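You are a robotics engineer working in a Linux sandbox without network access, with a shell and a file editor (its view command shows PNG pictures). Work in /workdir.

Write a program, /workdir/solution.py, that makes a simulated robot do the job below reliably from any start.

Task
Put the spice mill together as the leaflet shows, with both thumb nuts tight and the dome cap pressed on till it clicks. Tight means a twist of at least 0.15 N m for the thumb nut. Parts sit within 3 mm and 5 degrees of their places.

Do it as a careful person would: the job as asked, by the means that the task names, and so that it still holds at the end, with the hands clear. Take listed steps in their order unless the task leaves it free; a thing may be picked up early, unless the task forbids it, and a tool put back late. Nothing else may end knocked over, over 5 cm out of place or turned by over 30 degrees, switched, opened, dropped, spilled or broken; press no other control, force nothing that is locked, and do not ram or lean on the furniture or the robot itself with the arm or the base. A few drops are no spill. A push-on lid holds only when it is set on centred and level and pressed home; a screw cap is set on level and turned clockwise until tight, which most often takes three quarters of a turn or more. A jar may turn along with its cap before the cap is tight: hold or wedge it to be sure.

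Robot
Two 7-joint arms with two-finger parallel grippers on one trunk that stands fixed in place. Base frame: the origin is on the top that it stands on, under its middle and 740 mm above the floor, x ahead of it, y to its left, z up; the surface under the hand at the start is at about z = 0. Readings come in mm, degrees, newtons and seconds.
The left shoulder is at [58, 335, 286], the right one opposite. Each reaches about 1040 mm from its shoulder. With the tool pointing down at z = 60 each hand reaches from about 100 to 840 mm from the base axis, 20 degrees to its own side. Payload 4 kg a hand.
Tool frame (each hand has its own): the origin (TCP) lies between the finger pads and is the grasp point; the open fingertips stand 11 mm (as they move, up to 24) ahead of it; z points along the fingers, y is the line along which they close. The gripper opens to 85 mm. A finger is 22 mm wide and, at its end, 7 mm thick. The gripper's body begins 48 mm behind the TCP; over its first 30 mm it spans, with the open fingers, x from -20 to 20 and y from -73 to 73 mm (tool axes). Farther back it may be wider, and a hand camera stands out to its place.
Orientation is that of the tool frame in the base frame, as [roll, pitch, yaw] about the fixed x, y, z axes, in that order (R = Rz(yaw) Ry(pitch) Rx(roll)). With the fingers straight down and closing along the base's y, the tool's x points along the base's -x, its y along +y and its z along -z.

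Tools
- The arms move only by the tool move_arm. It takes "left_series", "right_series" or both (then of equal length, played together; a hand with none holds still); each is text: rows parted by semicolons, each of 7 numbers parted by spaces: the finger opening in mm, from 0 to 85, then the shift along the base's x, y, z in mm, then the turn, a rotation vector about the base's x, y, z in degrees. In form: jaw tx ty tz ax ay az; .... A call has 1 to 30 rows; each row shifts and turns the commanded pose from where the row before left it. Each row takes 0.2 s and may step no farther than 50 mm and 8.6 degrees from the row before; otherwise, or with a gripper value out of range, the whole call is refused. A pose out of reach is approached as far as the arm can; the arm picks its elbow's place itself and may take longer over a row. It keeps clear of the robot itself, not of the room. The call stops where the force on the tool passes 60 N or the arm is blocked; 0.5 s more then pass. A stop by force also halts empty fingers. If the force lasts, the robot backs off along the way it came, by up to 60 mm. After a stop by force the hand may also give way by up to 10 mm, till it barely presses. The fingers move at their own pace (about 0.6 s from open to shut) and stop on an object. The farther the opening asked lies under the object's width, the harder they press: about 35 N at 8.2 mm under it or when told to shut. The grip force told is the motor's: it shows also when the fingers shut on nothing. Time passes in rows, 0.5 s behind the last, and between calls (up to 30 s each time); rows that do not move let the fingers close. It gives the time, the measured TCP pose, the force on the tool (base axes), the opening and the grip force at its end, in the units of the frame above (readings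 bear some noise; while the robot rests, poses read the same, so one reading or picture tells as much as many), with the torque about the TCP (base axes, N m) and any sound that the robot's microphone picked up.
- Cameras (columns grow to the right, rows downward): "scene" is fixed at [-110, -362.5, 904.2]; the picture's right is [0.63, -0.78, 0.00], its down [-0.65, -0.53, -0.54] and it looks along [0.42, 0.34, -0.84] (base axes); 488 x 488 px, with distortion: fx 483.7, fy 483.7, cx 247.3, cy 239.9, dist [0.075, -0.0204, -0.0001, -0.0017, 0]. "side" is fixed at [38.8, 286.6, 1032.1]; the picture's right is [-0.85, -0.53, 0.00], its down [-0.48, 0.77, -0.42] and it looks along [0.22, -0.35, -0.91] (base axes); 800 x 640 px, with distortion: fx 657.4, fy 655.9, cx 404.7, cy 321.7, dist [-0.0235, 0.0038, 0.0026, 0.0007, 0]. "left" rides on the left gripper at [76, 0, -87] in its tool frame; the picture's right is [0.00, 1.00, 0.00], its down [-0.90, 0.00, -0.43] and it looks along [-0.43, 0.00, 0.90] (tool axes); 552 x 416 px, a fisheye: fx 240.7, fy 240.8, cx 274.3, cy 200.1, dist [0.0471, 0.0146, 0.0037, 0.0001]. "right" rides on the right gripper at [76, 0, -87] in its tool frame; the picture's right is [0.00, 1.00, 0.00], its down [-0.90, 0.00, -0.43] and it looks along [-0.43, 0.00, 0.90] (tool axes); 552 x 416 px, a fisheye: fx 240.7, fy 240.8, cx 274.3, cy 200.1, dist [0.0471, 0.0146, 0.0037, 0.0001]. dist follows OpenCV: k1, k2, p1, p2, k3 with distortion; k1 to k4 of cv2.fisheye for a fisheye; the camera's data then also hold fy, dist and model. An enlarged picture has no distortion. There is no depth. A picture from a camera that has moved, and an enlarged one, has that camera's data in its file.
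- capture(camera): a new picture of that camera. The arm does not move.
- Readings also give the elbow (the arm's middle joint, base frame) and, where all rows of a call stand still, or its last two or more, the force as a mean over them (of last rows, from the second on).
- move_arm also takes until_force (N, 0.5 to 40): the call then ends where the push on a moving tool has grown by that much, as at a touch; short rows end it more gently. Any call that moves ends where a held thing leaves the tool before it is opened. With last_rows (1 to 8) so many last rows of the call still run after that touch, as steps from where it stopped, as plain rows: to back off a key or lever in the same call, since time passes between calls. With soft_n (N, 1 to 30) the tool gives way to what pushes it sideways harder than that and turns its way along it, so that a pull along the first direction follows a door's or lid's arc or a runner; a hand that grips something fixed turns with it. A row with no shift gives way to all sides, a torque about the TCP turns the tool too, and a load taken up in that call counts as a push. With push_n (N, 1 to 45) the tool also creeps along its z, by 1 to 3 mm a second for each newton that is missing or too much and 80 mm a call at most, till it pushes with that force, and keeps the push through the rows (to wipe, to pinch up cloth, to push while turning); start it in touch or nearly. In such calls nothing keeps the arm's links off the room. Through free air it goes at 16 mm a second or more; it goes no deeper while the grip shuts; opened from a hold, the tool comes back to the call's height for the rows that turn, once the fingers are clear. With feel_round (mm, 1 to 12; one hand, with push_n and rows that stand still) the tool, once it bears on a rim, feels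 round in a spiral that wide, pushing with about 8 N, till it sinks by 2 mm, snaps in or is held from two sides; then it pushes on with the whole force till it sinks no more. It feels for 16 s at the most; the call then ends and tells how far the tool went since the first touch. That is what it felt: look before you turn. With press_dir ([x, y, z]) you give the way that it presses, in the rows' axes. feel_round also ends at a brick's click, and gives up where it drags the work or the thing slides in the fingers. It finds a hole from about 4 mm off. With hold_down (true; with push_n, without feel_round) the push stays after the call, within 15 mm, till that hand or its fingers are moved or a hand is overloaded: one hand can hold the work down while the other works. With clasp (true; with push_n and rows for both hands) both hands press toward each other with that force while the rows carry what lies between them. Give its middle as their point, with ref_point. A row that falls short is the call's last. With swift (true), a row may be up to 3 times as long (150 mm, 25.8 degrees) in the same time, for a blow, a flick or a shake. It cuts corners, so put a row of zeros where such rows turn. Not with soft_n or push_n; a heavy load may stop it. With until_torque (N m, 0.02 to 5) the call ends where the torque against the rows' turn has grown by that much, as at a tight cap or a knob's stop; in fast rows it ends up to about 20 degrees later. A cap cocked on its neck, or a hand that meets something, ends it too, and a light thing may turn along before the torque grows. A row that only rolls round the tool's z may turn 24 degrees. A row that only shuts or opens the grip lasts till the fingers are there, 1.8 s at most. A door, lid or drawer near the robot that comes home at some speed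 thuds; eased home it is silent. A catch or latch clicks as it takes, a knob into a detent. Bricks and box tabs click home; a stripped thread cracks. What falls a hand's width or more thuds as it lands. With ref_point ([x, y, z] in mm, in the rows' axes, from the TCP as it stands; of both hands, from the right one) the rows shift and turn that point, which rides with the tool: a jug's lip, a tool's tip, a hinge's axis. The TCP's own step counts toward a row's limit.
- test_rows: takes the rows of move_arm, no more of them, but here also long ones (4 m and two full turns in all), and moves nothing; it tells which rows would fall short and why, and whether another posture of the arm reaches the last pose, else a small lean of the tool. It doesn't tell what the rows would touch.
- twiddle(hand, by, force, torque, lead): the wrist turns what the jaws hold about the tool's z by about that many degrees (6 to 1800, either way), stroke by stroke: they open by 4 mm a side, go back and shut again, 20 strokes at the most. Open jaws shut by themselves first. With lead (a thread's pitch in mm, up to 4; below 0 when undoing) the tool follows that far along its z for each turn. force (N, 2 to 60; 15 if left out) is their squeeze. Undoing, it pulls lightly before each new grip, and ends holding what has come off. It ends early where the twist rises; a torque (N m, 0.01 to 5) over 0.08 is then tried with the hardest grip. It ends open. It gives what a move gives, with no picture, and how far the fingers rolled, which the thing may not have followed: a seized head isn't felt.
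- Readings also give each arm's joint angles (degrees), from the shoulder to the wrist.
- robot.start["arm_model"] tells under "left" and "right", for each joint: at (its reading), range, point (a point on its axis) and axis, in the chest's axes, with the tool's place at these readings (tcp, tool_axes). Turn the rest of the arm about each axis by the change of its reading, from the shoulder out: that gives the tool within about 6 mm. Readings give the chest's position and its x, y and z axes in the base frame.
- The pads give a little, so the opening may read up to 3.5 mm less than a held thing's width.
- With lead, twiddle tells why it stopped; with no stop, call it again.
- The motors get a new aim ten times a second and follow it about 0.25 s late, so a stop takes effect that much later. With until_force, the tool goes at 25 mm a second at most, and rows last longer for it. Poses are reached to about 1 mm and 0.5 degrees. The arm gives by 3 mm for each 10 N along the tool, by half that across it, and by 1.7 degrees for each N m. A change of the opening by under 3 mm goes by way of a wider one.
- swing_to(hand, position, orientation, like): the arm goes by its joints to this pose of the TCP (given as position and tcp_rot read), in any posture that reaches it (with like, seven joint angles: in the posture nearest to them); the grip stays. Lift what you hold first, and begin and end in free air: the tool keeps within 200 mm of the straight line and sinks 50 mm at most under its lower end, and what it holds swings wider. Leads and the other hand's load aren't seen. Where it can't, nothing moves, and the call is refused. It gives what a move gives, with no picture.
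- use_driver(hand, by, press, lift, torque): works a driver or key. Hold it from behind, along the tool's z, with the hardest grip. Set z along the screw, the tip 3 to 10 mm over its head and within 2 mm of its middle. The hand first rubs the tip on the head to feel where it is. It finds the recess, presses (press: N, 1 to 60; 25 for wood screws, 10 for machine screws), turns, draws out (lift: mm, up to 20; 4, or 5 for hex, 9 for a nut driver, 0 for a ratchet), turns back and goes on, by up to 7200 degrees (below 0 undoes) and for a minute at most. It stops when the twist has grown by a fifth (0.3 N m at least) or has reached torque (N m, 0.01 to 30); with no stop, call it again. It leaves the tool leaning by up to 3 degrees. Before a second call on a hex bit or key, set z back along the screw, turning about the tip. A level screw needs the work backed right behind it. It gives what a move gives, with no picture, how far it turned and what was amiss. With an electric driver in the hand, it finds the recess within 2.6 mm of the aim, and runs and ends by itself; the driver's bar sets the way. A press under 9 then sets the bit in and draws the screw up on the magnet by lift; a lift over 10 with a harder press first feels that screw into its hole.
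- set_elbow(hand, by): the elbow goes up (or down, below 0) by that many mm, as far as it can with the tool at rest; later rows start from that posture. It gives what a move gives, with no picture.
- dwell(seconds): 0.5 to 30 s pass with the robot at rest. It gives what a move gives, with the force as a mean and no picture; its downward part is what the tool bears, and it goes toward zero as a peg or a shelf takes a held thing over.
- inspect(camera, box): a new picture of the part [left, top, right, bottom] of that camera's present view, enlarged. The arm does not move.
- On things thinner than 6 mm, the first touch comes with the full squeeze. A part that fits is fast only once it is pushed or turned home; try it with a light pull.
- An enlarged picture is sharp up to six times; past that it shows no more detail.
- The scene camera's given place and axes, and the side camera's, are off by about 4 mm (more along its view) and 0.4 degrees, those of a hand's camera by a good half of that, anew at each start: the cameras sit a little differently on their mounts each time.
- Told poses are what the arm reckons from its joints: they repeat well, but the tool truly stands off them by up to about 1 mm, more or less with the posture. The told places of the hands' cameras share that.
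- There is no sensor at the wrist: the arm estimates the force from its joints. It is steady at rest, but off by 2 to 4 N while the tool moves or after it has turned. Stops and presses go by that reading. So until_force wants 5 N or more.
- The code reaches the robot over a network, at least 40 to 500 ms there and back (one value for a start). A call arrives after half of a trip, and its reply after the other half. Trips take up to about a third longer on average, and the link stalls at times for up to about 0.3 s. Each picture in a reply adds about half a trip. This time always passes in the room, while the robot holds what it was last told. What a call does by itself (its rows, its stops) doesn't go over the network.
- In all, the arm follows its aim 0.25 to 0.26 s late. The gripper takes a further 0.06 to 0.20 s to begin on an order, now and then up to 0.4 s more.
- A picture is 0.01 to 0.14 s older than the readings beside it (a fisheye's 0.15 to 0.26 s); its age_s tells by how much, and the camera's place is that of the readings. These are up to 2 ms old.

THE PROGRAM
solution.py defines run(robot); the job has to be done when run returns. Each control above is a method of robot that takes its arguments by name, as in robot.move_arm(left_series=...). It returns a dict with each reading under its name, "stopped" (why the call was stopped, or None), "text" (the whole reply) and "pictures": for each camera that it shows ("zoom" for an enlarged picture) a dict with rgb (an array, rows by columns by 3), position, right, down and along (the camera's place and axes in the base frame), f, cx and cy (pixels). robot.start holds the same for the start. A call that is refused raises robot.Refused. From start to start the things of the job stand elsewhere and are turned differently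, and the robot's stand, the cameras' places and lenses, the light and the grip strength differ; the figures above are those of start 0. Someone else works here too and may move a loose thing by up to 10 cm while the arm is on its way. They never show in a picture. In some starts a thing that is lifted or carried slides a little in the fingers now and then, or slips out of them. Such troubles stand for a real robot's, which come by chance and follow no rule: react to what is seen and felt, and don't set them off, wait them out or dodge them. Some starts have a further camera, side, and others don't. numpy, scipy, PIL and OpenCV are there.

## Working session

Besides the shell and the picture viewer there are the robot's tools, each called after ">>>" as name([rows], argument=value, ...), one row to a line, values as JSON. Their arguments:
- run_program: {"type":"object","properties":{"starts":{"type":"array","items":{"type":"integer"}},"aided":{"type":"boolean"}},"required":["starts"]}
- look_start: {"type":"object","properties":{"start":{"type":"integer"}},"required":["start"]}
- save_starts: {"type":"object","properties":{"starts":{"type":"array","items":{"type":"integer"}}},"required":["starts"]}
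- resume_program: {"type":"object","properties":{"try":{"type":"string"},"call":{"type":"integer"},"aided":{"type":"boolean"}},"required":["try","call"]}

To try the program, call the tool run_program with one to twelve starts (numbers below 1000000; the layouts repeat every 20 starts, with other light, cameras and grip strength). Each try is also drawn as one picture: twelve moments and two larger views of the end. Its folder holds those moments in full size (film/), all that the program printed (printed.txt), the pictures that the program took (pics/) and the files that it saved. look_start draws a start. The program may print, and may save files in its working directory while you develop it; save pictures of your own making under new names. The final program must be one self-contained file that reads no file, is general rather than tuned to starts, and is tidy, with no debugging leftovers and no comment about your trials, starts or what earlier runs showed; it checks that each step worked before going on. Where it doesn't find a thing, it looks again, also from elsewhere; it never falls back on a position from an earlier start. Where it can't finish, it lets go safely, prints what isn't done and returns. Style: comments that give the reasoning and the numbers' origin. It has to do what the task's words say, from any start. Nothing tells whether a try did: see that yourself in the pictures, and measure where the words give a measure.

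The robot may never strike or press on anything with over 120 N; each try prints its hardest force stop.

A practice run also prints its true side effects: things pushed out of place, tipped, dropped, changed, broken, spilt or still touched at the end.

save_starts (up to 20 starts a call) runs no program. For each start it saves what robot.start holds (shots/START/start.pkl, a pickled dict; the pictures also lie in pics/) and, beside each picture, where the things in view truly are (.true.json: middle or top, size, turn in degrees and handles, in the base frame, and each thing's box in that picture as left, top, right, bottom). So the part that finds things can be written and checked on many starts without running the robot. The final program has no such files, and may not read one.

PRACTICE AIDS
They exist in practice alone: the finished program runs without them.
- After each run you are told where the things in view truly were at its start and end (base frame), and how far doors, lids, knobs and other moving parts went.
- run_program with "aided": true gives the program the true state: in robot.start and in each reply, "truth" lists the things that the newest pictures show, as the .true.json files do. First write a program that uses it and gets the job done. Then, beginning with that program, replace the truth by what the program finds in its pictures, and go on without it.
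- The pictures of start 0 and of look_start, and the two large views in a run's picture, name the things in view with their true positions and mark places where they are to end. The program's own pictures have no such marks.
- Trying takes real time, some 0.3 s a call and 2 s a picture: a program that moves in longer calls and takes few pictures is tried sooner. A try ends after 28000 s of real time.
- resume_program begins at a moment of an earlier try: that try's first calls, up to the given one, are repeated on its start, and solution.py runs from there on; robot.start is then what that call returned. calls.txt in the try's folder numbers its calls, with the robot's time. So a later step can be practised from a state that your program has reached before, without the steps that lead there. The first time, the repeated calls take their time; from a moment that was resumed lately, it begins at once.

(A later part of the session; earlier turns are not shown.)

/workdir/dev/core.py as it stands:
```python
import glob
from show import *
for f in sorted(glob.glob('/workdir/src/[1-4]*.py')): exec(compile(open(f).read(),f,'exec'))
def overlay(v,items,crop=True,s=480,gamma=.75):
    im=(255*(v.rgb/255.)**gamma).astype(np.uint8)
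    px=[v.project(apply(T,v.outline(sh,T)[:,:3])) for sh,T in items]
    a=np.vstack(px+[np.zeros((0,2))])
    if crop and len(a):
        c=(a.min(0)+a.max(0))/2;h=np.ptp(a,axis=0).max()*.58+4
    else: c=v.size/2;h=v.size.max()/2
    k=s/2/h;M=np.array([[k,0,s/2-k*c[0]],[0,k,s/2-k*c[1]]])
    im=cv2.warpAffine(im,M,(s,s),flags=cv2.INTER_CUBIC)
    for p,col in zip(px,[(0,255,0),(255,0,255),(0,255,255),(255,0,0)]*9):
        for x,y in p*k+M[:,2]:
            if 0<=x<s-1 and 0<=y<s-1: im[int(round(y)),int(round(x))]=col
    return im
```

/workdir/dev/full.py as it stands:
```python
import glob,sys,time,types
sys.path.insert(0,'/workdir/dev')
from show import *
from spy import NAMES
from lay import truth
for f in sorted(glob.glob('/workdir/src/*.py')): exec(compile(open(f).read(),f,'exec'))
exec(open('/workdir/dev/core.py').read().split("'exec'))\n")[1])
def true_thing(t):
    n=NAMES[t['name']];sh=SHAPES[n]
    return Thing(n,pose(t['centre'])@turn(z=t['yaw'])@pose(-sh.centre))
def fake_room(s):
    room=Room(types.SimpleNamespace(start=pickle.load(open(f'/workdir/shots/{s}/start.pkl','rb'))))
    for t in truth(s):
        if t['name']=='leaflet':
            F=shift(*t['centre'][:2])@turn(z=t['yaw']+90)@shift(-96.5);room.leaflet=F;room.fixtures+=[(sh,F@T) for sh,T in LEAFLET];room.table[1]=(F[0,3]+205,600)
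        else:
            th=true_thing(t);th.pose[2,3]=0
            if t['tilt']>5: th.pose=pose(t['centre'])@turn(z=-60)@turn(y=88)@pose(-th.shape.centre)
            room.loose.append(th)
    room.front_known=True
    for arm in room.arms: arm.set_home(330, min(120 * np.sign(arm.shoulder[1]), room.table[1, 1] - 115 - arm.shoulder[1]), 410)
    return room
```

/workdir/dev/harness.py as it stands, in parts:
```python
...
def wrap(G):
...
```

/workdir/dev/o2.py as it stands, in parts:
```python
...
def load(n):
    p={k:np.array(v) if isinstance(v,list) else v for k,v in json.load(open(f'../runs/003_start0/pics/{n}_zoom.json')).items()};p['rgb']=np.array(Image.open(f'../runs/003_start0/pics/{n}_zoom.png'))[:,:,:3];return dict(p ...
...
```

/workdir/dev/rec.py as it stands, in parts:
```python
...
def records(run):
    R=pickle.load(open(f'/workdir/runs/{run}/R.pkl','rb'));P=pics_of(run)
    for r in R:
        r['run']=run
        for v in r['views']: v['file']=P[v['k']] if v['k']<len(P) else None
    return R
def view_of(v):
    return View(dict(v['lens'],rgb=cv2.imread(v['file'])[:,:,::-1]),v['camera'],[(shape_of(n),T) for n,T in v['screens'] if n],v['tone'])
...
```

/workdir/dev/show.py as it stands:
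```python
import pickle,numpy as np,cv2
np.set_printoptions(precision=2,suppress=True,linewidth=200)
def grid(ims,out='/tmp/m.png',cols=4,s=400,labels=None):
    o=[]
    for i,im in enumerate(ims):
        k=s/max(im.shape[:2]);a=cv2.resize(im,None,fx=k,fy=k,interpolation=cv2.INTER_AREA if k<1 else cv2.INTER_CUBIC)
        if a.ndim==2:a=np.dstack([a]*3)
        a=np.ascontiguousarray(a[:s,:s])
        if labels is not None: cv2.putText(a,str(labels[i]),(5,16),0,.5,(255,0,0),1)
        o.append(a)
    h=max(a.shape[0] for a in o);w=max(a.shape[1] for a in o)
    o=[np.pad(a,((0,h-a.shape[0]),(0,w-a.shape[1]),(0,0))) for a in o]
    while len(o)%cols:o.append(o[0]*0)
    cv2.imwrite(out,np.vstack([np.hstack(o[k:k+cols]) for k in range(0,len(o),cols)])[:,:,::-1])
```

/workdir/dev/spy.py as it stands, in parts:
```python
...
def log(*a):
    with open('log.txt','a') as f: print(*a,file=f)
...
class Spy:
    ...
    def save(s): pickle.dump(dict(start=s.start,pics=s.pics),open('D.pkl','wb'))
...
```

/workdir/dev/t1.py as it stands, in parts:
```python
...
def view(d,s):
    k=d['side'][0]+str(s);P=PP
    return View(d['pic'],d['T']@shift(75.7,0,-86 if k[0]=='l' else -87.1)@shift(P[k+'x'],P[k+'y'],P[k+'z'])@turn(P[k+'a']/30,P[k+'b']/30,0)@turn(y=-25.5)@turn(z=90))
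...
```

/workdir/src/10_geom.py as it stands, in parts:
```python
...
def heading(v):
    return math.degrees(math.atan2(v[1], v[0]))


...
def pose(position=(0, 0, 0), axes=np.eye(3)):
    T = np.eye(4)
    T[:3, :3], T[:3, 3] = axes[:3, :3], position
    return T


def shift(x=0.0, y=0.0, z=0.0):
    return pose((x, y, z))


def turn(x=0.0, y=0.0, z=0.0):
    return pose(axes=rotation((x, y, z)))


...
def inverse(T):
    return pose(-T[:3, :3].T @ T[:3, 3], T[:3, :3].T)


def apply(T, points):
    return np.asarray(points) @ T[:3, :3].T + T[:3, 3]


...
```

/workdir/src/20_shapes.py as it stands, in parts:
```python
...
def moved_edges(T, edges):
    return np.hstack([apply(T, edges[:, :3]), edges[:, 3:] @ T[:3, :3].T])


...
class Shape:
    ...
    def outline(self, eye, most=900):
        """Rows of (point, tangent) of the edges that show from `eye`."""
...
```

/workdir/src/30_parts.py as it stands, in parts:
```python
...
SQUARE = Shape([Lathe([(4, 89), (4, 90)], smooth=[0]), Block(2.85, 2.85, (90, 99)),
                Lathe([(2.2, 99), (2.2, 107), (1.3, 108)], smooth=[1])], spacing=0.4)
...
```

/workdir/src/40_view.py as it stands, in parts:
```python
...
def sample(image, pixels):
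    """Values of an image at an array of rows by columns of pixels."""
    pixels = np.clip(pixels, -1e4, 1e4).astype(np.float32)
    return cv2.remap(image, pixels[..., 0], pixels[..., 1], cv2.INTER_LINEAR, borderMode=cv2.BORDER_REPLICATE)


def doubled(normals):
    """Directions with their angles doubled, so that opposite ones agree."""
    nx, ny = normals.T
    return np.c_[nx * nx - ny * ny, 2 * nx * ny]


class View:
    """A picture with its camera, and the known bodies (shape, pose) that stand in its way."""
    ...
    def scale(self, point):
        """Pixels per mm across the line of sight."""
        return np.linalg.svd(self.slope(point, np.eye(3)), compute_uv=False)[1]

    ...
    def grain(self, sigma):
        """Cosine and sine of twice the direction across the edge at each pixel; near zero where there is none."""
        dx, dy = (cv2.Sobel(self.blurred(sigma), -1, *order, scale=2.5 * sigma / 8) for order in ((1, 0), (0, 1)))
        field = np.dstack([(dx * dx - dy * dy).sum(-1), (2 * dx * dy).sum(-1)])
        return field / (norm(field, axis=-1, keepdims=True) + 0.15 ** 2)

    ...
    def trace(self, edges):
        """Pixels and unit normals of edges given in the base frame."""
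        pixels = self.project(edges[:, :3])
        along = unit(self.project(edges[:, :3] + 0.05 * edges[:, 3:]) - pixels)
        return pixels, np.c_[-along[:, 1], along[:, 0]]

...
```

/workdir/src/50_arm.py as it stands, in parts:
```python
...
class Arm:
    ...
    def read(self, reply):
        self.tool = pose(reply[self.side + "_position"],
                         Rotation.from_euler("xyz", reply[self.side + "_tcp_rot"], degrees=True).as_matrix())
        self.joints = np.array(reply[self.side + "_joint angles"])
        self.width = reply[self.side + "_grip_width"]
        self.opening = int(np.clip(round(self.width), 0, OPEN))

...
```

```bash
cd /workdir/runs/044_start1208/pics; python - <<'E'
import glob, json, numpy as np
from PIL import Image, ImageDraw
fs=sorted(glob.glob('*_zoom.png'))[-60:]
W=Image.new('RGB',(1600,960))
for k,f in enumerate(fs):
    im=Image.open(f).convert('RGB').resize((160,160)); ImageDraw.Draw(im).text((2,2),f[:3],fill=(255,255,0)); W.paste(im,(k%10*160,k//10*160))
W.save('/tmp/m.png')
E
cd /workdir; cat dev/tail.py; cat dev/harness.py; cat dev/t404.py; cat lg.sh lv.sh lc.sh
```

```text
# ---- development harness
import sys;sys.path.insert(0,'/workdir/dev')
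import harness
run=harness.wrap(globals())
from spy import *
import traceback,sys
def wrap(G):
    real=G['run'];S={};REC=[]
    norm=np.linalg.norm
    def shape_name(sh):
        for n,s in G['SHAPES'].items():
            if s is sh: return n
        for n in('SQUARE','TRUNK','COLUMN'):
            if G.get(n) is sh: return n
        for k,(s,_) in enumerate(G['LEAFLET']):
            if s is sh: return ('LEAFLET',k)
        if len(sh.solids)>10: return ('hand',int(round(2*(sh.solids[5].mid[1]-sh.solids[5].half[1]))))
    def true_of(name,p):
        tr=[x for x in (S['robot'].truth or []) if NAMES.get(x['name'])==name]
        if not tr: return ''
        t=min(tr,key=lambda x:norm(x['centre']-p));return f"err{np.round(p-t['centre'],1)} yaw{t['yaw']:.0f} tilt{t['tilt']}"
    V=G['View'];init=V.__init__
    def vinit(s,picture,*a,**k):
        init(s,picture,*a,**k);s.n=S['robot'].n;s.k=len(S['robot'].pics)-1
    V.__init__=vinit
    def vrec(v): return dict(n=v.n,k=v.k,lens={a:b for a,b in v.lens.items() if a!='rgb'},camera=v.camera,tone=v.table_tone,screens=[(shape_name(s),T) for s,T in v.screens])
    def patch(name,after=None,before=None):
        if name not in G: return
        f=G[name]
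        def g(*a,**k):
            if before: before(*a,**k)
            t=time.process_time();r=f(*a,**k)
            if after: after(r,time.process_time()-t,sys._getframe(1).f_code.co_name,*a,**k)
            return r
        G[name]=g
    def a_fit(r,dt,who,sights,T,frame,spread,reach):
        if who in('recognise','calibrate') or who=='look_in_hand' and r[1]<0.6 and S.get('lih')==S['robot'].n: return
        if who=='look_in_hand': S['lih']=S['robot'].n
        sh=sights[0][1];n=shape_name(sh);D=G['inverse'](frame)@r[0]@G['inverse'](T)@frame
        log('  FIT',who,n,len(sights),'%.2f'%r[1],D[:3,3],np.round(G['rotation_vector'](D),1),true_of(n,G['apply'](r[0],sh.centre)))
        REC.append(dict(f='fit',who=who,name=n,views=[vrec(v) for v,_ in sights],T=T,frame=frame,spread=list(spread),reach=reach,r=r,truth=S['robot'].truth))
    def a_rec(r,dt,who,view,name,poses,reach,*a,**k):
        if who=='identify': return
        log('  REC',who,name,'%.2f'%r[0],(r[1]-poses[0])[:3,3],true_of(name,G['apply'](r[1],G['SHAPES'][name].centre)))
        REC.append(dict(f='rec',who=who,name=name,views=[vrec(view)],poses=poses,reach=reach,r=(r[1],r[0]),truth=S['robot'].truth))
    def a_id(r,dt,who,view,names,spot,reach,*a):
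        log('  ID',spot[:2],reach,*a,round(r[0],2),r[1],r[1] and round(G['tilt_of'](r[2])),'%.1fs'%dt,r[1] and true_of(r[1],G['apply'](r[2],G['SHAPES'][r[1]].centre)))
        REC.append(dict(f='id',who=who,name=r[1],names=names,views=[vrec(view)],spot=spot,reach=reach,r=(r[2],r[0]),truth=S['robot'].truth))
    patch('fit',a_fit);patch('recognise',a_rec);patch('identify',a_id)
    patch('plan_pick',lambda r,dt,who,room,th,*a:log('  PLAN',th.name,th.middle,r and (r.arm.side,round(r.cost,1),'tilt',round(180-G['tilt_of'](r.tool)),'grip',r.grip.cost),'%.1fs'%dt))
    def a_ff(r,dt,who,room,views):
        t=[x for x in (S['robot'].start.get('truth') or []) if x['name']=='leaflet']
        log('  LEAFLET',G['apply'](room.leaflet,[96.5,0,0])[:2],'%.1f'%G['heading'](room.leaflet[:3,0]),t and (t[0]['centre'][:2],t[0]['yaw']+90),room.table.ravel())
        REC.append(dict(f='ff',who=who,name=None,views=[vrec(v) for v in views],truth=S['robot'].truth))
    patch('find_furniture',a_ff)
    patch('square_yaw',lambda r,*a:log('  SQUARE',r))
    for n in('set_down','recover','survey','feel_onto','clear_front','bring_into_open','slides_box','search_on'):
        patch(n,before=lambda *a,n=n,**k:log('>',n,*[x for x in a if isinstance(x,(str,float))]))
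    for k,(w,f,*args) in enumerate(G['STEPS']):
        def g(*a,f=f,w=w,k=k):
            S[k]=S.get(k,0)+1;S['k']=k
            if S[k]>6 or S['robot'].n>1200: raise RuntimeError('dev stop')
            log('STEP',w,time.strftime('%H:%M'),'call',S['robot'].n,'cpu %.0f'%time.process_time(),'t%.0f'%S['robot'].last['t']);save_state(a[0],k);return f(*a)
        G['STEPS'][k]=(w,g,*args)
    def th(t): return t and dict(t.__dict__,shape=None)
    def unth(d):
        if d:
            t=G['Thing'](d['name'],d['pose']);t.__dict__.update(d,shape=t.shape);return t
    STATES={}
    def save_state(room,k):
        import copy
        STATES[S['robot'].n]=copy.deepcopy(dict(k=k,room={a:b for a,b in room.__dict__.items() if a not in('arms','fixtures','loose','fitted','link')},
          fixtures=[(shape_name(s),T) for s,T in room.fixtures],loose=[th(t) for t in room.loose],fitted=[th(t) for t in room.fitted],
          arms=[dict(a.__dict__,link=None,load=th(a.load),last_seen=None,lens=dict(a.lens,rgb=np.shape(a.lens['rgb']))) for a in room.arms]))
    def load_state(robot,d):
        room=object.__new__(G['Room']);room.__dict__.update(d['room'],link=G['Link'](robot));room.link.calls_left=600
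        room.fixtures=[(G['LEAFLET'][n[1]][0] if isinstance(n,tuple) else G[n],T) for n,T in d['fixtures']]
        room.loose=[unth(t) for t in d['loose']];room.fitted=[unth(t) for t in d['fitted']];room.arms=[]
        for a in d['arms']:
            arm=object.__new__(G['Arm']);arm.__dict__.update(a,link=room.link,load=unth(a['load']),last_seen=room.last_seen,lens=dict(a['lens'],rgb=np.zeros(a['lens']['rgb'],np.uint8)));arm.read(robot.start);room.arms.append(arm)
        return room
    def pr(*a):
        log('PRINT',*a);print(*a)
        if sys.exc_info()[0] not in(None,G['Setback']): log('CRASH',traceback.format_exc())
        if 'slipped' in a[0]: S[S['k']]-=1
    tw=G['Arm'].twiddle
    def tw2(arm,*a,**k):
        r=tw(arm,*a,**k)
        if S['robot'].truth and (r<1e9 or a[0]<100):
            S['robot'].capture(camera=arm.side);log('  NUT',[(t['centre'],t['yaw']) for t in S['robot'].truth if 'box' in t['name'] or 'nut' in t['name'] and t['centre'][2]>100])
        return r
    G['Arm'].twiddle=tw2
    G['print']=pr
    if (cfg:=open('/workdir/dev/inject.txt').read().split()):
        import inject;inject.install(G,S,log,float(cfg[0]))
    def run(robot):
        S['robot']=Spy(robot)
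        try:
            if robot.start['t']>1:
                run_,call,*rest=open('/workdir/dev/resume.txt').read().split();S['robot'].n=int(call)
                d=pickle.load(open(f'/workdir/runs/{run_}/S.pkl','rb'))[int(call)];room=load_state(S['robot'],d)
                if rest and rest[0].endswith('.py'): exec(open(rest[0]).read(),dict(G,room=room,robot=S['robot'],log=log,true_of=true_of))
                else: G['do_steps'](room,G['STEPS'][d['k']:d['k']+int(rest[0]) if rest else None])
            elif open('/workdir/dev/mode.txt').read().strip():
                room=G['Room'](S['robot']);G['do_steps'](room,G['STEPS'][:2]);exec(open(open('/workdir/dev/mode.txt').read().strip()).read(),dict(G,room=room,robot=S['robot'],log=log,true_of=true_of,save_state=save_state))
            else: real(S['robot'])
        except Exception: log('CRASH',traceback.format_exc())
        if S['robot'].truth and 0:
            tr={}
            for c in S['robot'].start['pictures']:
                if c in('scene','side'): S['robot'].capture(camera=c);tr.update({(t['name'],tuple(t['centre'])):t for t in S['robot'].truth})
            b=[t for t in tr.values() if t['name']=='wooden mill box'][0];B=G['inverse'](G['shift'](*b['centre'][:2])@G['turn'](z=b['yaw']))
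            log('FINAL',[(NAMES.get(t['name']),[round(v) for v in G['apply'](B,t['centre'])],round(G['wrap'](t['yaw']-b['yaw'])),t['tilt']) for t in tr.values() if NAMES.get(t['name']) not in(None,'box','holder')])
        import resource;log('END cpu %.0f'%time.process_time(),'rss',resource.getrusage(0).ru_maxrss//1000)
        pickle.dump(REC,open('R.pkl','wb'));pickle.dump(STATES,open('S.pkl','wb'))
    return run
from cov import *
def room404():
    room=fake_room(4);room.box.pose=shift(380,-13)@turn(z=-75)
    room.loose=[t for t in room.loose if t.name in('box','holder','collar','crank','cap')]
    room.fitted=[Thing('drawer',DRAWER_SEAT)]+[Thing(n,shift(z=FITS[n][0])) for n in('ring','spindle','hopper','bridge')]+[Thing('nut',shift(-42,0,114))]
    th=Thing('nut',shift(453.3,-26));room.loose.append(th);return room,th
if __name__=='__main__':
  room,th=room404()
  a,b=sequels(room,'nut');print(plan_pick(room,th,a),plan_pick(room,th,b))
  t=time.time();print(plan_push(room,th),time.time()-t)
  out=[]
  for arm in room.arms:
    sp=Space(room,arm,[th])
    for g in grips('nut'):
        for T in alike('nut',th.pose)@g.tool:
            if abs(T[2,1])<.3 and lowest(hand_shape(g.width),T)>.9 and tilt_of(T)>125:
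                gaps=[sp.gap(hand_shape(g.width+SPARE),shift(z=u)@T) for u in(0,12,35,60)]
                if min(gaps)>-2.5: out.append((round(min(gaps),1),arm.side,round(float(yaw_of(T))),round(180-tilt_of(T)),g.cost,np.round(gaps,1),float(arm.strain(T))))
  for o in sorted(out,key=first,reverse=True)[:25]: print(o)
#!/bin/sh
# lg.sh run pattern
for d in /workdir/runs/$1*; do echo "== $(basename $d)"; grep -E "$2" $d/log.txt | cut -c1-${3:-170}; done
#!/bin/sh
# lv.sh run from-pattern : vision/step lines
for d in /workdir/runs/$1*; do echo "== $(basename $d)"; sed -n "/${2:-.}/,/${3:-^END}/p" $d/log.txt | grep '^[^0-9]' | sed 's/np.float64//; s/look_//; s/  */ /g; s/-0\. /0 /g; s/0\. /0 /g' | cut -c1-200; done
#!/bin/sh
# lc.sh run from to [drop-regex]
sed -n "/$2/,/$3/p" /workdir/runs/$1/log.txt | sed "/$3/q" | grep -v -E "^[0-9]+ (inspect|capture)|ID.* (True|False) -?0\.[012]|${4:-ZZZ}" | sed 's/np.float64//; s/np.int64//; s/  */ /g; s/| q.*//; s/stopped in.*FORCE.*/STOP/; s/until_force/uf/; s/ Mz[-0-9.]*//; s/look_//; s/ t[0-9]* / /' | cut -c1-140
```

View /tmp/m.png

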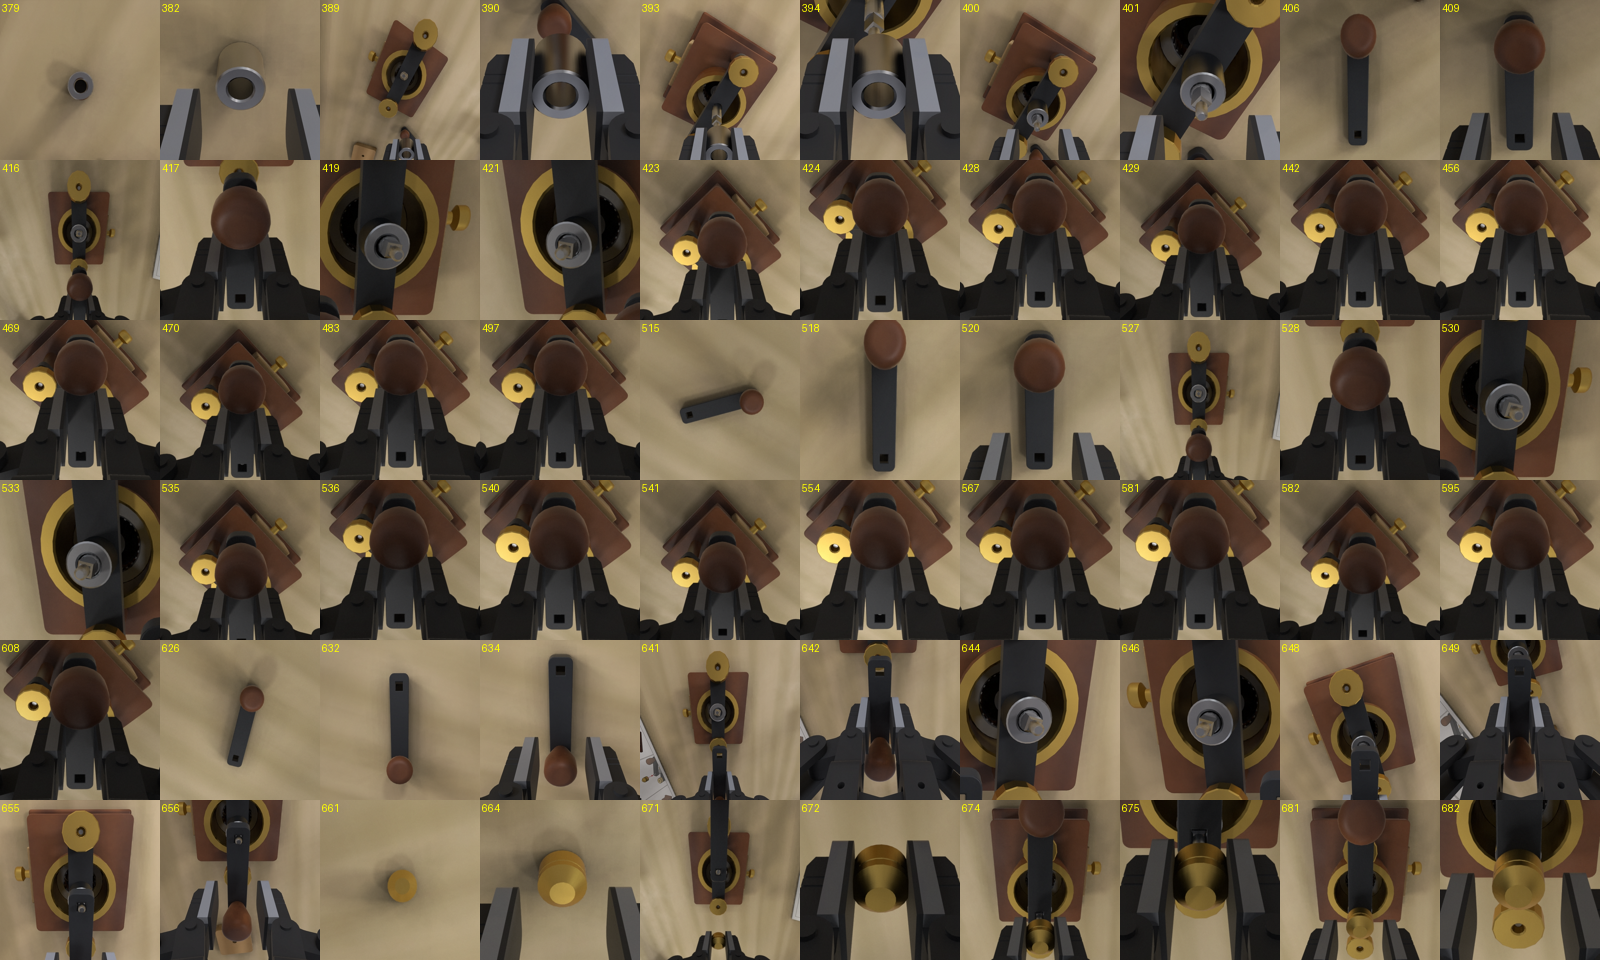

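```bash
cd /workdir; cat src/60_room.py
```

```text
# ----------------------------------------------------------------------------
# The table: what is known to be where, and how to get about between it.
# ----------------------------------------------------------------------------

WHEREVER_THE_BOX_IS = Shape([Lathe([(170, 0), (170, TALLEST)])], spacing=8)  # once it has been moved by up to 10 cm


class Thing:
    """A part and its pose: in the base frame when loose, in the box's when fitted, in the tool's when held."""

    def __init__(self, name, T, width=None):
        self.name, self.shape, self.pose, self.width = name, SHAPES[name], T, width

    @property
    def middle(self):
        return apply(self.pose, self.shape.centre)

    def covers(self, point):
        """Whether the point lies within the thing's outline, seen from above."""
        sides = ConvexHull(apply(self.pose, self.shape.hull)[:, :2]).equations
        return (sides @ (point[0], point[1], 1)).max() < 0


class Room:
    def __init__(self, robot):
        self.link, self.last_seen, self.failed_picks = Link(robot), {}, []
        self.arms = [Arm(self.link, side, self.last_seen) for side in ("left", "right")]
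        self.fixtures = [(TRUNK, np.eye(4))] + [(COLUMN, shift(*arm.shoulder[:2])) for arm in self.arms]
        self.table = np.array([(-200.0, -800.0), (900.0, 800.0)])  # two corners; walls stand behind it and to its left
        self.leaflet, self.loose, self.fitted = None, [], []
        self.front_known = self.box_moved = False

    def known(self, name):
        return next((thing for thing in self.loose if thing.name == name), None)

    def on_mill(self, name, x=0.0):
        return next((thing for thing in self.fitted if thing.name == name and abs(thing.pose[0, 3] - x) < 9), None)

    @property
    def box(self):
        return self.known("box")

    def other(self, arm):
        return self.arms[arm is self.arms[0]]

    def bodies(self, without=()):
        bodies = self.fixtures + [(thing.shape, thing.pose) for thing in self.loose if thing not in without]
        return bodies + [(thing.shape, self.box.pose @ thing.pose) for thing in self.fitted
                         if self.box and thing not in without]

    def screens(self, arm, without=()):
        """All that may stand in the way of that arm's camera."""
        screens = self.bodies(without) + [(hand_shape(a.opening), a.tool) for a in self.arms]
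        if arm.load and arm.load not in without:
            screens.append((arm.load.shape, arm.tool @ arm.load.pose))
        return screens

    def look(self, arm, points, without=()):
        return View(arm.zoom(points), arm.tool @ arm.mount, self.screens(arm, without), arm.table_tone)


class Space:
    """What one arm has to keep clear of, while the other one waits at home."""

    def __init__(self, room, arm, without=()):
        other = room.other(arm)
        self.arm, self.walls, self.other_links = arm, room.table[1], other.links(other.home_joints)
        self.columns = [arm.shoulder[:2], other.shoulder[:2]]
        bodies = room.bodies(without) + [(hand_shape(OPEN), other.home)]
        if room.box_moved:
            bodies.append((WHEREVER_THE_BOX_IS, room.box.pose))
        self.cloud = np.vstack([apply(T, shape.cloud) for shape, T in bodies])

    def gap(self, shape, T):
        """The distance (up to 30 mm) from a body to the nearest thing other than the table."""
        near = self.cloud[((self.cloud - apply(T, shape.centre)) ** 2).sum(1) < (shape.radius + 30) ** 2]
        near = apply(inverse(T), near)
        near = near[((near > shape.low - 30) & (near < shape.high + 30)).all(1)]
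        to_wall = (self.walls - apply(T, shape.hull)[:, :2].max(0)).min()
        return min(30, to_wall, shape.distance(near).min() if len(near) else 30)

    def is_free(self, tool, opening, load, margin):
        """Whether the hand and its load keep that margin to everything, the table included."""
        bodies = [(hand_shape(round(opening)), tool)] + ([(load.shape, tool @ load.pose)] if load else [])
        return all(min(apply(T, shape.hull)[:, 2].min(), self.gap(shape, T)) >= margin for shape, T in bodies)

    def walk(self, joints, poses):
        """The joints after going through the poses, or None if a joint, a wall or the other arm is in the way."""
        arm = self.arm
        for a, b in zip([arm.forward(joints)[0]] + poses, poses):
            for T in poses_between(a, b, 45, 12):
                joints = arm.follow(joints, T)
                if joints is None or (joints < arm.limits[:, 0] + 2).any() or (joints > arm.limits[:, 1] - 2).any():
                    return None
                links = arm.links(joints)  # they are up to 115 mm thick, and the robot keeps them 20 mm apart
                if (links[:, :2] > self.walls - 75).any() or cdist(links, self.other_links).min() < 135:
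                    return None
        return joints

    def reaches(self, tool, opening):
        """Whether the arm gets there from home, coming down from above."""
        arm = self.arm
        if cdist(apply(tool, hand_shape(opening).hull)[:, :2], self.columns).min() < 70:
            return False  # the robot keeps its hands some 20 mm off the arms' columns
        way = self.sweep(arm.home_joints, arm.home, tool, max(tool[2, 3] + 20, CRUISE), 60)
        return self.walk(arm.home_joints, way + [tool]) is not None

    def sweep(self, joints, start, end, level, step):
        """Tool poses that sweep round the arm's column, at that level if in reach, without winding up the wrist."""
        arm = self.arm

        def polar(T, near_roll):
            out, yaw = T[:3, 3] - arm.shoulder, yaw_of(T)
            lean = rotation_vector(T @ inverse(downward(0, 0, 0, yaw)))
            yaw = heading(arm.span(T)) + near_roll + wrap(yaw - heading(arm.span(T)) - near_roll)
            return np.r_[norm(out[:2]), heading(out), yaw, lean]

        a, b = polar(start, arm.sense * joints[6]), polar(end, 0)
        length = max(math.hypot(b[0] - a[0], math.radians(b[1] - a[1]) * max(a[0], b[0])), 2 * norm(b[2:] - a[2:]))
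        poses = []
        for radius, azimuth, yaw, *lean in np.linspace(a, b, math.ceil(length / step) + 2):
            T = pose(arm.shoulder + radius * rotation(azimuth * Z) @ X) @ turn(*lean) @ downward(0, 0, 0, yaw)
            span = arm.span(T)
            low, high = T[2, 3] - span[2] + np.sqrt(np.maximum(np.square(SPANS) - span[:2] @ span[:2], 0))
            T[2, 3] = min(max(level, low) if norm(span[:2]) < SPANS[0] else level, high)
            poses.append(T)
        return poses

    def route(self, joints, start, end, opening, load=None):
        """The sweep from start to end, lifted over whatever stands between."""
        # A part is carried no higher than it must be; an empty hand stays above all that may have been moved.
        level, step, poses = max(min(start[2, 3], end[2, 3]), 0 if load else CRUISE), 16, []
        for T in self.sweep(joints, start, end, level, step):
            lifted = (shift(z=up) @ T for up in [*range(0, 420 - int(T[2, 3]), 10), *range(-10, -100, -10)])
            poses.append(next((U for U in lifted if self.is_free(U, opening, load, 18)), T))
        heights, along = np.array([T[2, 3] for T in poses]), step * np.arange(len(poses))
        heights[[0, -1]] = np.maximum(heights[[0, -1]], (start[2, 3], end[2, 3]))
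        ramped = (heights - np.maximum(np.abs(along[:, None] - along) - step, 0)).max(1)
        return [shift(z=z - T[2, 3]) @ T for z, T in zip(ramped, poses)] + [end]

    def vantage(self, tool, thing, opening, load):
        """A free pose, turned like `tool` if that can be, with the camera as straight over the thing as it can be.

        Seen from straight above and with the same turn of the hand, errors of height and of the mount drop out.
        """
        level = downward(0, 0, 0, yaw_of(tool))
        points = thinned(apply(thing.pose, thing.shape.cloud), 40)
        for axes, aside, back, up in itertools.product(
                (level, tool), (0, 110, -110), (0, 35, 70), (200, 235, 270, 310)):
            eye = thing.middle + level[:3, :3] @ (back, aside, -up)
            T = pose(eye - axes[:3, :3] @ self.arm.mount[:3, 3], axes)
            sight = apply(inverse(T @ self.arm.mount), thing.middle)
            in_view = -0.7 < sight[1] / sight[2] < 0 < sight[2]  # between the picture's top and the fingertips
            if load:
                to_load = inverse(T @ load.pose)
                in_view &= load.shape.hides(apply(to_load, points), apply(to_load, eye)).mean() < 0.3
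            if (in_view and self.arm.strain(T) < np.inf and self.is_free(T, opening, load, 20)
                    and self.reaches(T, opening)):
                return T
        return tool @ shift(z=-110)


def go(room, arm, target, jaw=None):
    """Take a hand, with what it holds, to a pose in free air. The other arm is sent home first."""
    go_home(room, room.other(arm))
    space, opening = Space(room, arm), max(arm.opening, jaw or 0)
    straight = poses_between(arm.aim, target, 10, 5)
    if (len(straight) < 18 and space.walk(arm.joints, [target]) is not None
            and all(space.is_free(T, jaw or arm.opening, arm.load, 6) for T in straight[:-1])):
        arm.creep(target, jaw)
        return
    poses = space.route(arm.joints, arm.aim, target, opening, arm.load)
    if space.walk(arm.joints, poses) is None:
        go_home(room, arm)
        poses = space.route(arm.joints, arm.aim, target, opening, arm.load)
        if space.walk(arm.joints, poses) is None:
            raise Setback(f"the {arm.side} arm has no way there")
    bottom = lowest(arm.load.shape, target @ arm.load.pose) if arm.load else lowest(hand_shape(0), target)
    wary = np.clip(TALLEST - bottom, 0, max(poses[-2][2, 3] - target[2, 3], 0))
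    arm.move(*poses[:-2:2], poses[-2], shift(z=wary) @ target, jaw=jaw, rest=int(wary == 0))
    if wary:
        arm.creep(target)


def go_home(room, arm):
    if arm.is_home:
        return
    space = Space(room, arm)
    poses = space.route(arm.joints, arm.aim, arm.home, arm.opening, arm.load)
    if space.walk(arm.joints, poses) is None:
        arm.move(shift(z=max(0, CRUISE + 60 - arm.aim[2, 3])) @ arm.aim)  # a swing may sink by 50 mm
        if arm.swings_home():
            return
        poses = space.route(arm.joints, arm.aim, arm.home, arm.opening, arm.load)
    arm.move(*poses[:-1:2], arm.home)
    if np.abs(arm.joints - arm.home_joints).max() > 6 and not arm.swings_home():
        arm.move(shift(60, -140 * np.sign(arm.shoulder[1])) @ arm.home)  # away from the wall it has more room to swing
        if not arm.swings_home():
            arm.move(arm.home)


def hover_over(room, spot, height, yaws=range(0, 360, 30)):
    """Bring a hand, and so its camera, over a spot: the one that holds something, else the one with the easier way."""
    options = []
    for arm, yaw, up in itertools.product([arm for arm in room.arms if arm.load] or room.arms, yaws, (0, 70)):
        T = downward(spot[0], spot[1], height + up, yaw)
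        options.append((arm.strain(T) + norm(T - arm.aim) / 200 + up / 20, arm, T))
    spaces = {arm: Space(room, arm) for arm in room.arms}
    for cost, arm, T in sorted(options, key=first):
        opening = arm.opening if arm.load else OPEN
        if cost < np.inf and spaces[arm].is_free(T, opening, arm.load, 20) and spaces[arm].reaches(T, opening):
            try:
                go(room, arm, T, jaw=None if arm.load else OPEN)
                return arm
            except Setback:
                break
    return None
```

```bash
cd /workdir/runs/044_start1811/pics; ls *_zoom.png | tail -50 | tr '\n' ' '; cat ../../044_start1208/pics/419_zoom.json; python - <<'E'
import glob, json, numpy as np
from PIL import Image, ImageDraw
fs=['/workdir/runs/044_start1208/pics/%d_zoom.png'%k for k in (419,421,530,533,644,646)]
W=Image.new('RGB',(1500,1000))
for k,f in enumerate(fs):
    im=Image.open(f).convert('RGB'); w=im.size[0]; print(im.size); im=im.crop((int(w*.33),int(w*.35),int(w*.73),int(w*.75))).resize((500,500),Image.BICUBIC); W.paste(im,(k//2*500,k%2*500))
W.save('/tmp/m.png')
E
grep -l SQUARE /workdir/runs/*/log.txt | wc -l; cat /workdir/dev/rec.py
```

```text
375_zoom.png 384_zoom.png 391_zoom.png 392_zoom.png 395_zoom.png 397_zoom.png 403_zoom.png 404_zoom.png 407_zoom.png 408_zoom.png 415_zoom.png 416_zoom.png 422_zoom.png 424_zoom.png 434_zoom.png 440_zoom.png 442_zoom.png 449_zoom.png 450_zoom.png 452_zoom.png 454_zoom.png 456_zoom.png 457_zoom.png 461_zoom.png 462_zoom.png 475_zoom.png 489_zoom.png 502_zoom.png 503_zoom.png 516_zoom.png 529_zoom.png 548_zoom.png 551_zoom.png 553_zoom.png 560_zoom.png 561_zoom.png 563_zoom.png 565_zoom.png 567_zoom.png 568_zoom.png 575_zoom.png 576_zoom.png 581_zoom.png 583_zoom.png 590_zoom.png 591_zoom.png 593_zoom.png 594_zoom.png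 600_zoom.png 601_zoom.png {"position": [274.9, -0.7, 285.5], "right": [0.9887, -0.15, 0.0043], "down": [-0.1371, -0.8913, 0.4322], "along": [-0.061, -0.4279, -0.9018], "f": 1254.8, "cx": -25.0, "cy": 661.8, "age_s": 0.203}(552, 552)
(552, 552)
(552, 552)
(552, 552)
(552, 552)
(552, 552)
24
from full import *
import os,re,json
def pics_of(run):
    return [f for f in sorted(glob.glob(f'/workdir/runs/{run}/pics/*.png'),key=lambda f:int(os.path.basename(f).split('_')[0])) if not os.path.basename(f).startswith('000')]
def shape_of(n):
    if isinstance(n,tuple): return LEAFLET[n[1]][0] if n[0]=='LEAFLET' else hand_shape(n[1])
    return SHAPES[n] if n in SHAPES else globals()[n]
def records(run):
    R=pickle.load(open(f'/workdir/runs/{run}/R.pkl','rb'));P=pics_of(run)
    for r in R:
        r['run']=run
        for v in r['views']: v['file']=P[v['k']] if v['k']<len(P) else None
    return R
def view_of(v):
    return View(dict(v['lens'],rgb=cv2.imread(v['file'])[:,:,::-1]),v['camera'],[(shape_of(n),T) for n,T in v['screens'] if n],v['tone'])
if __name__=='__main__':
    run=sys.argv[1];R=records(run);ims=[];lab=[]
    calls=[int(l.split()[0]) for l in open(f'/workdir/runs/{run}/log.txt') if re.match(r'\d+ (inspect|capture)',l)];P=pics_of(run)
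    for a in sys.argv[2:]:
        n=int(a.rstrip('fr'));rs=[r for r in R if r['views'][0]['n']==n and r['name']]
        if rs and a[-1]!='r':
            r=max(rs,key=lambda r:(len(r['views']),r['r'][1]));ims.append(overlay(view_of(r['views'][0]),[(shape_of(r['name']),r['r'][0])],crop=a[-1]!='f'));lab.append(f"{n} {r['who']} {r['name']} {r['r'][1]:.2f}")
        else: ims.append(cv2.imread(P[calls.index(n)])[:,:,::-1]);lab.append(n)
    grid(ims,s=480,labels=lab,cols=min(4,len(ims)) if len(ims)!=6 else 3)
```

View /tmp/m.png

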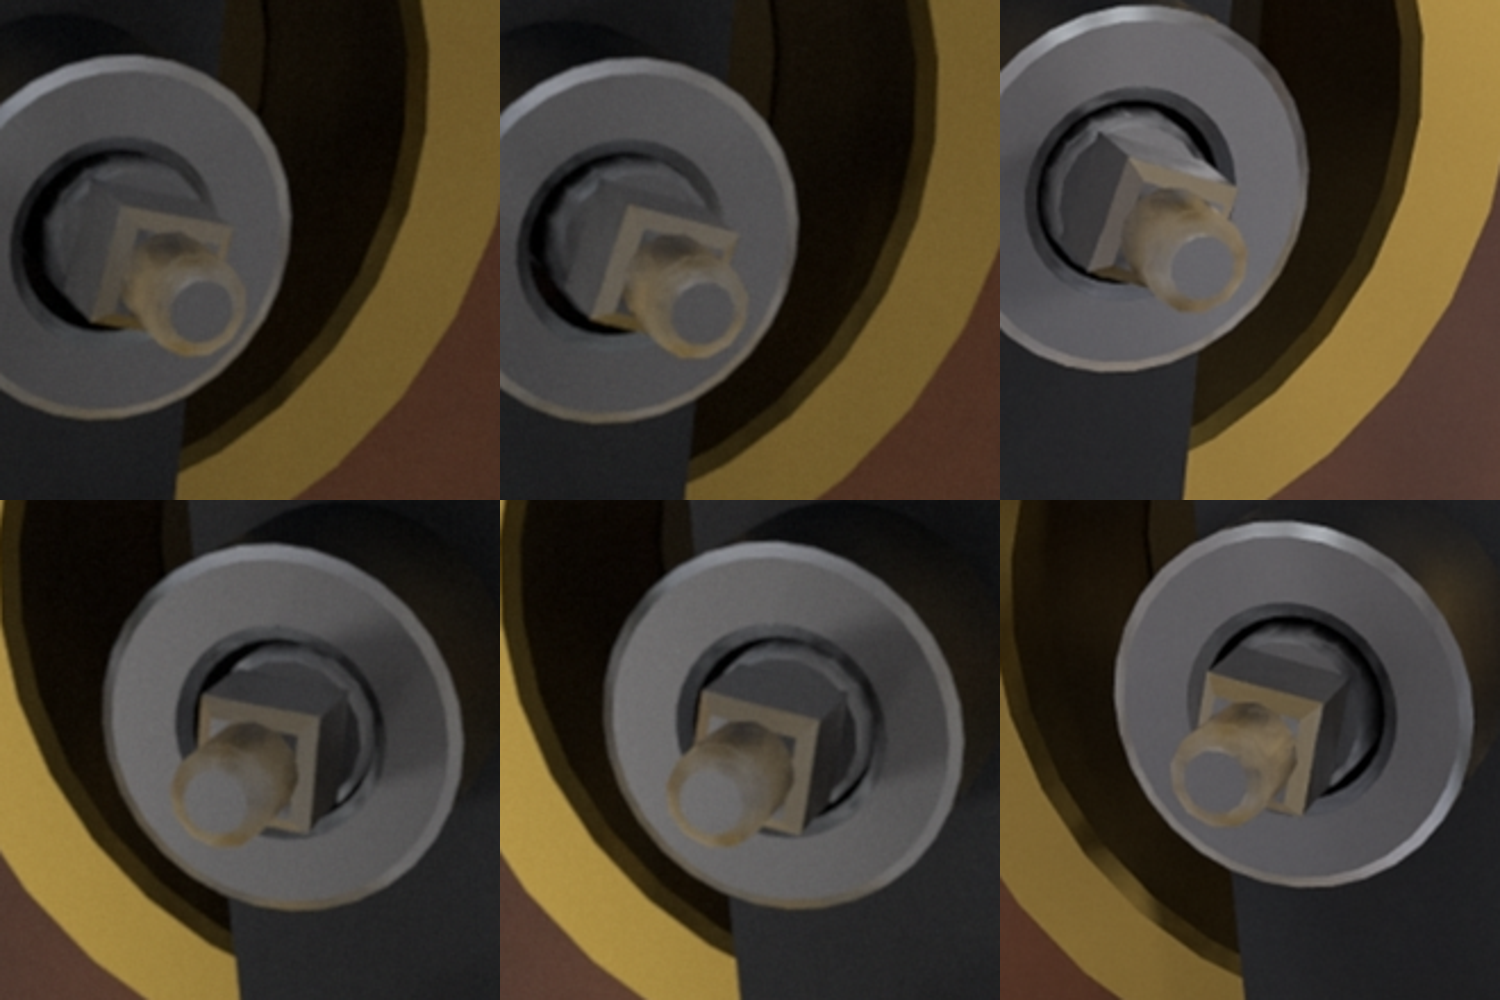

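```bash
cd /workdir/dev; cat full.py | head -40; sed -n '/def outline/,/return edges/p' ../src/20_shapes.py; cat > sq.py <<'E'
from rec import *
def match(view,T,reach,sig=1.5,sq=SQUARE):
    pixels,normals=view.trace(moved_edges(T,sq.outline(apply(inverse(T),view.eye),160)))
    r=reach*view.scale(apply(T,sq.centre))
    slides=np.mgrid[-r:r:1.5,-r:r:1.5].reshape(2,-1).T
    return (sample(view.grain(sig),pixels+slides[:,None])*doubled(normals)).sum(-1).mean(-1).max()
def est(views,T,reach,**k):
    ys=np.arange(-45,45,3);s=np.array([sum(match(v,T@turn(z=y),reach,**k) for v in views) for y in ys])
    b=ys[s.argmax()];return int(b),round(float(s.max()),2),round(float(s.max()-s[np.abs(wrap(ys-b,90))>14].max()),2)
cases=[]
for d in sorted(glob.glob('/workdir/runs/*/log.txt')):
    run=d.split('/')[-2]
    if 'SQUARE' not in open(d).read(): continue
    try: R=[r for r in records(run) if r['who']=='square_yaw']
    except Exception as e: continue
    for n in sorted({r['views'][0]['n'] for r in R}):
        rs=[r for r in R if r['views'][0]['n']==n];r=max(rs,key=lambda r:r['r'][1])
        if len(r['views'])<2 or not r['views'][0]['file']: continue
        tr=[t['yaw'] for t in r['truth'] or [] if t['name']=='grinding spindle']
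        T=pose(r['T'][:3,3])
        cases.append((run,n,[view_of(v) for v in r['views']],T,3,round(wrap(tr[0],90)) if tr else None,round(wrap(heading(r['r'][0][:3,0]),90))))
for run,pairs,xy in(('044_start1208',[(419,421),(530,533),(644,646)],(300,-31)),('044_start1811',[(452,454),(563,565)],(381,2))):
    for p in pairs:
        vs=[View(dict(json.load(open(f'/workdir/runs/{run}/pics/{k}_zoom.json')),rgb=cv2.imread(f'/workdir/runs/{run}/pics/{k}_zoom.png')[:,:,::-1])) for k in p]
        cases.append((run,p[0],vs,shift(*xy,47),7,None,None))
if __name__=='__main__':
  for run,n,vs,T,reach,tr,old in cases:
    t=time.time();print(run,n,'true',tr,'old',old,'new',est(vs,T,reach),est(vs,T,reach,sig=1.0),est(vs,T,reach,sig=2.2),'%.1f'%(time.time()-t))
E
timeout 400 python sq.py
```

```text
import glob,sys,time,types
sys.path.insert(0,'/workdir/dev')
from show import *
from spy import NAMES
from lay import truth
for f in sorted(glob.glob('/workdir/src/*.py')): exec(compile(open(f).read(),f,'exec'))
exec(open('/workdir/dev/core.py').read().split("'exec'))\n")[1])
def true_thing(t):
    n=NAMES[t['name']];sh=SHAPES[n]
    return Thing(n,pose(t['centre'])@turn(z=t['yaw'])@pose(-sh.centre))
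def fake_room(s):
    room=Room(types.SimpleNamespace(start=pickle.load(open(f'/workdir/shots/{s}/start.pkl','rb'))))
    for t in truth(s):
        if t['name']=='leaflet':
            F=shift(*t['centre'][:2])@turn(z=t['yaw']+90)@shift(-96.5);room.leaflet=F;room.fixtures+=[(sh,F@T) for sh,T in LEAFLET];room.table[1]=(F[0,3]+205,600)
        else:
            th=true_thing(t);th.pose[2,3]=0
            if t['tilt']>5: th.pose=pose(t['centre'])@turn(z=-60)@turn(y=88)@pose(-th.shape.centre)
            room.loose.append(th)
    room.front_known=True
    for arm in room.arms: arm.set_home(330, min(120 * np.sign(arm.shoulder[1]), room.table[1, 1] - 115 - arm.shoulder[1]), 410)
    return room
    def outline(self, eye, most=900):
        """Rows of (point, tangent) of the edges that show from `eye`."""
        limbs = np.vstack([body.limbs(eye, self.spacing) for body in self.solids + self.cuts
                           if body in self.solids or isinstance(body, Block)])
        edges = thinned(np.vstack([self.edges, limbs[np.abs(self.distance(limbs[:, :3])) < 0.2]]), most)
        return edges[~self.hides(edges[:, :3], eye)]
030_start7 339 true 32 old 33 new (33, 1.03, 0.36) (33, 0.91, 0.3) (33, 1.1, 0.37) 0.9
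030_start7 354 true 21 old 21 new (21, 0.99, 0.26) (21, 0.9, 0.25) (21, 1.06, 0.26) 0.8
030_start7 369 true 12 old 12 new (12, 0.96, 0.22) (12, 0.84, 0.21) (12, 1.02, 0.24) 0.8
030_start7 384 true -9 old -12 new (-12, 1.01, 0.31) (-12, 0.9, 0.27) (-12, 1.05, 0.3) 0.8
032_start1 388 true 27 old 28 new (27, 1.07, 0.32) (27, 0.98, 0.3) (27, 1.08, 0.27) 0.8
032_start14 379 true -23 old -25 new (-21, 0.82, 0.13) (-21, 0.73, 0.11) (-21, 0.83, 0.12) 0.8
033_start3 409 true -21 old -18 new (-18, 0.9, 0.14) (-18, 0.77, 0.12) (-18, 0.97, 0.14) 0.8
033_start4 389 true -21 old -18 new (-18, 0.92, 0.2) (-18, 0.8, 0.17) (-18, 0.98, 0.18) 0.9
033_start5 387 true -27 old -27 new (-30, 0.99, 0.32) (-30, 0.87, 0.24) (-27, 1.03, 0.22) 0.8
033_start6 399 true 13 old 12 new (12, 0.94, 0.19) (12, 0.84, 0.18) (12, 0.98, 0.18) 0.8
033_start8 393 true -22 old -20 new (-21, 1.04, 0.26) (-21, 0.9, 0.22) (-24, 1.11, 0.28) 0.9
034_start0 357 true -3 old -4 new (-3, 0.98, 0.18) (-3, 0.9, 0.18) (-3, 1.02, 0.21) 0.8
034_start10 386 true 19 old 15 new (21, 0.97, 0.25) (21, 0.9, 0.24) (24, 0.98, 0.18) 0.9
034_start2 402 true 1 old 3 new (0, 0.96, 0.15) (0, 0.86, 0.11) (-3, 0.97, 0.11) 0.8
034_start9 352 true -12 old -11 new (-9, 0.92, 0.2) (-9, 0.82, 0.17) (-9, 0.97, 0.2) 0.8
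039_start12 696 true 23 old 21 new (24, 0.99, 0.3) (24, 0.88, 0.31) (21, 0.99, 0.21) 0.8
039_start13 479 true 25 old 25 new (24, 0.91, 0.16) (27, 0.82, 0.23) (27, 0.93, 0.2) 0.8
039_start16 499 true 39 old 38 new (39, 0.99, 0.2) (39, 0.93, 0.21) (39, 0.99, 0.18) 0.8
039_start18 591 true -15 old -15 new (-15, 0.99, 0.22) (-15, 0.91, 0.22) (-15, 0.99, 0.2) 0.8
043_start10 394 true 12 old 12 new (12, 0.99, 0.27) (12, 0.88, 0.23) (12, 1.04, 0.26) 0.8
043_start15 333 true 13 old 13 new (15, 0.96, 0.17) (15, 0.86, 0.16) (12, 1.0, 0.15) 0.8
043_start15 378 true 13 old 13 new (15, 0.87, 0.12) (15, 0.77, 0.08) (9, 0.93, 0.1) 0.8
043_start16 336 true -43 old -41 new (-42, 0.91, 0.15) (-42, 0.87, 0.14) (-42, 0.9, 0.12) 0.8
043_start17 406 true -33 old -24 new (-33, 0.88, 0.16) (-33, 0.73, 0.1) (-33, 1.0, 0.18) 0.8
043_start404 347 true 24 old 24 new (24, 0.96, 0.18) (24, 0.84, 0.16) (27, 0.98, 0.19) 0.8
043_start9 351 true -20 old -19 new (-21, 0.95, 0.23) (-18, 0.83, 0.17) (-21, 1.0, 0.2) 0.8
044_start1208 419 true None old None new (-18, 0.97, 0.24) (-18, 0.87, 0.23) (-21, 0.99, 0.15) 3.3
044_start1208 530 true None old None new (-24, 0.99, 0.21) (-24, 0.88, 0.19) (-24, 1.01, 0.18) 3.6
044_start1208 644 true None old None new (-24, 0.97, 0.24) (-24, 0.88, 0.24) (-24, 1.0, 0.18) 3.8
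044_start1811 452 true None old None new (-39, 0.86, 0.11) (-42, 0.76, 0.1) (-42, 0.88, 0.1) 4.4
044_start1811 563 true None old None new (-45, 0.95, 0.17) (-45, 0.86, 0.15) (-45, 0.99, 0.16) 3.7
```

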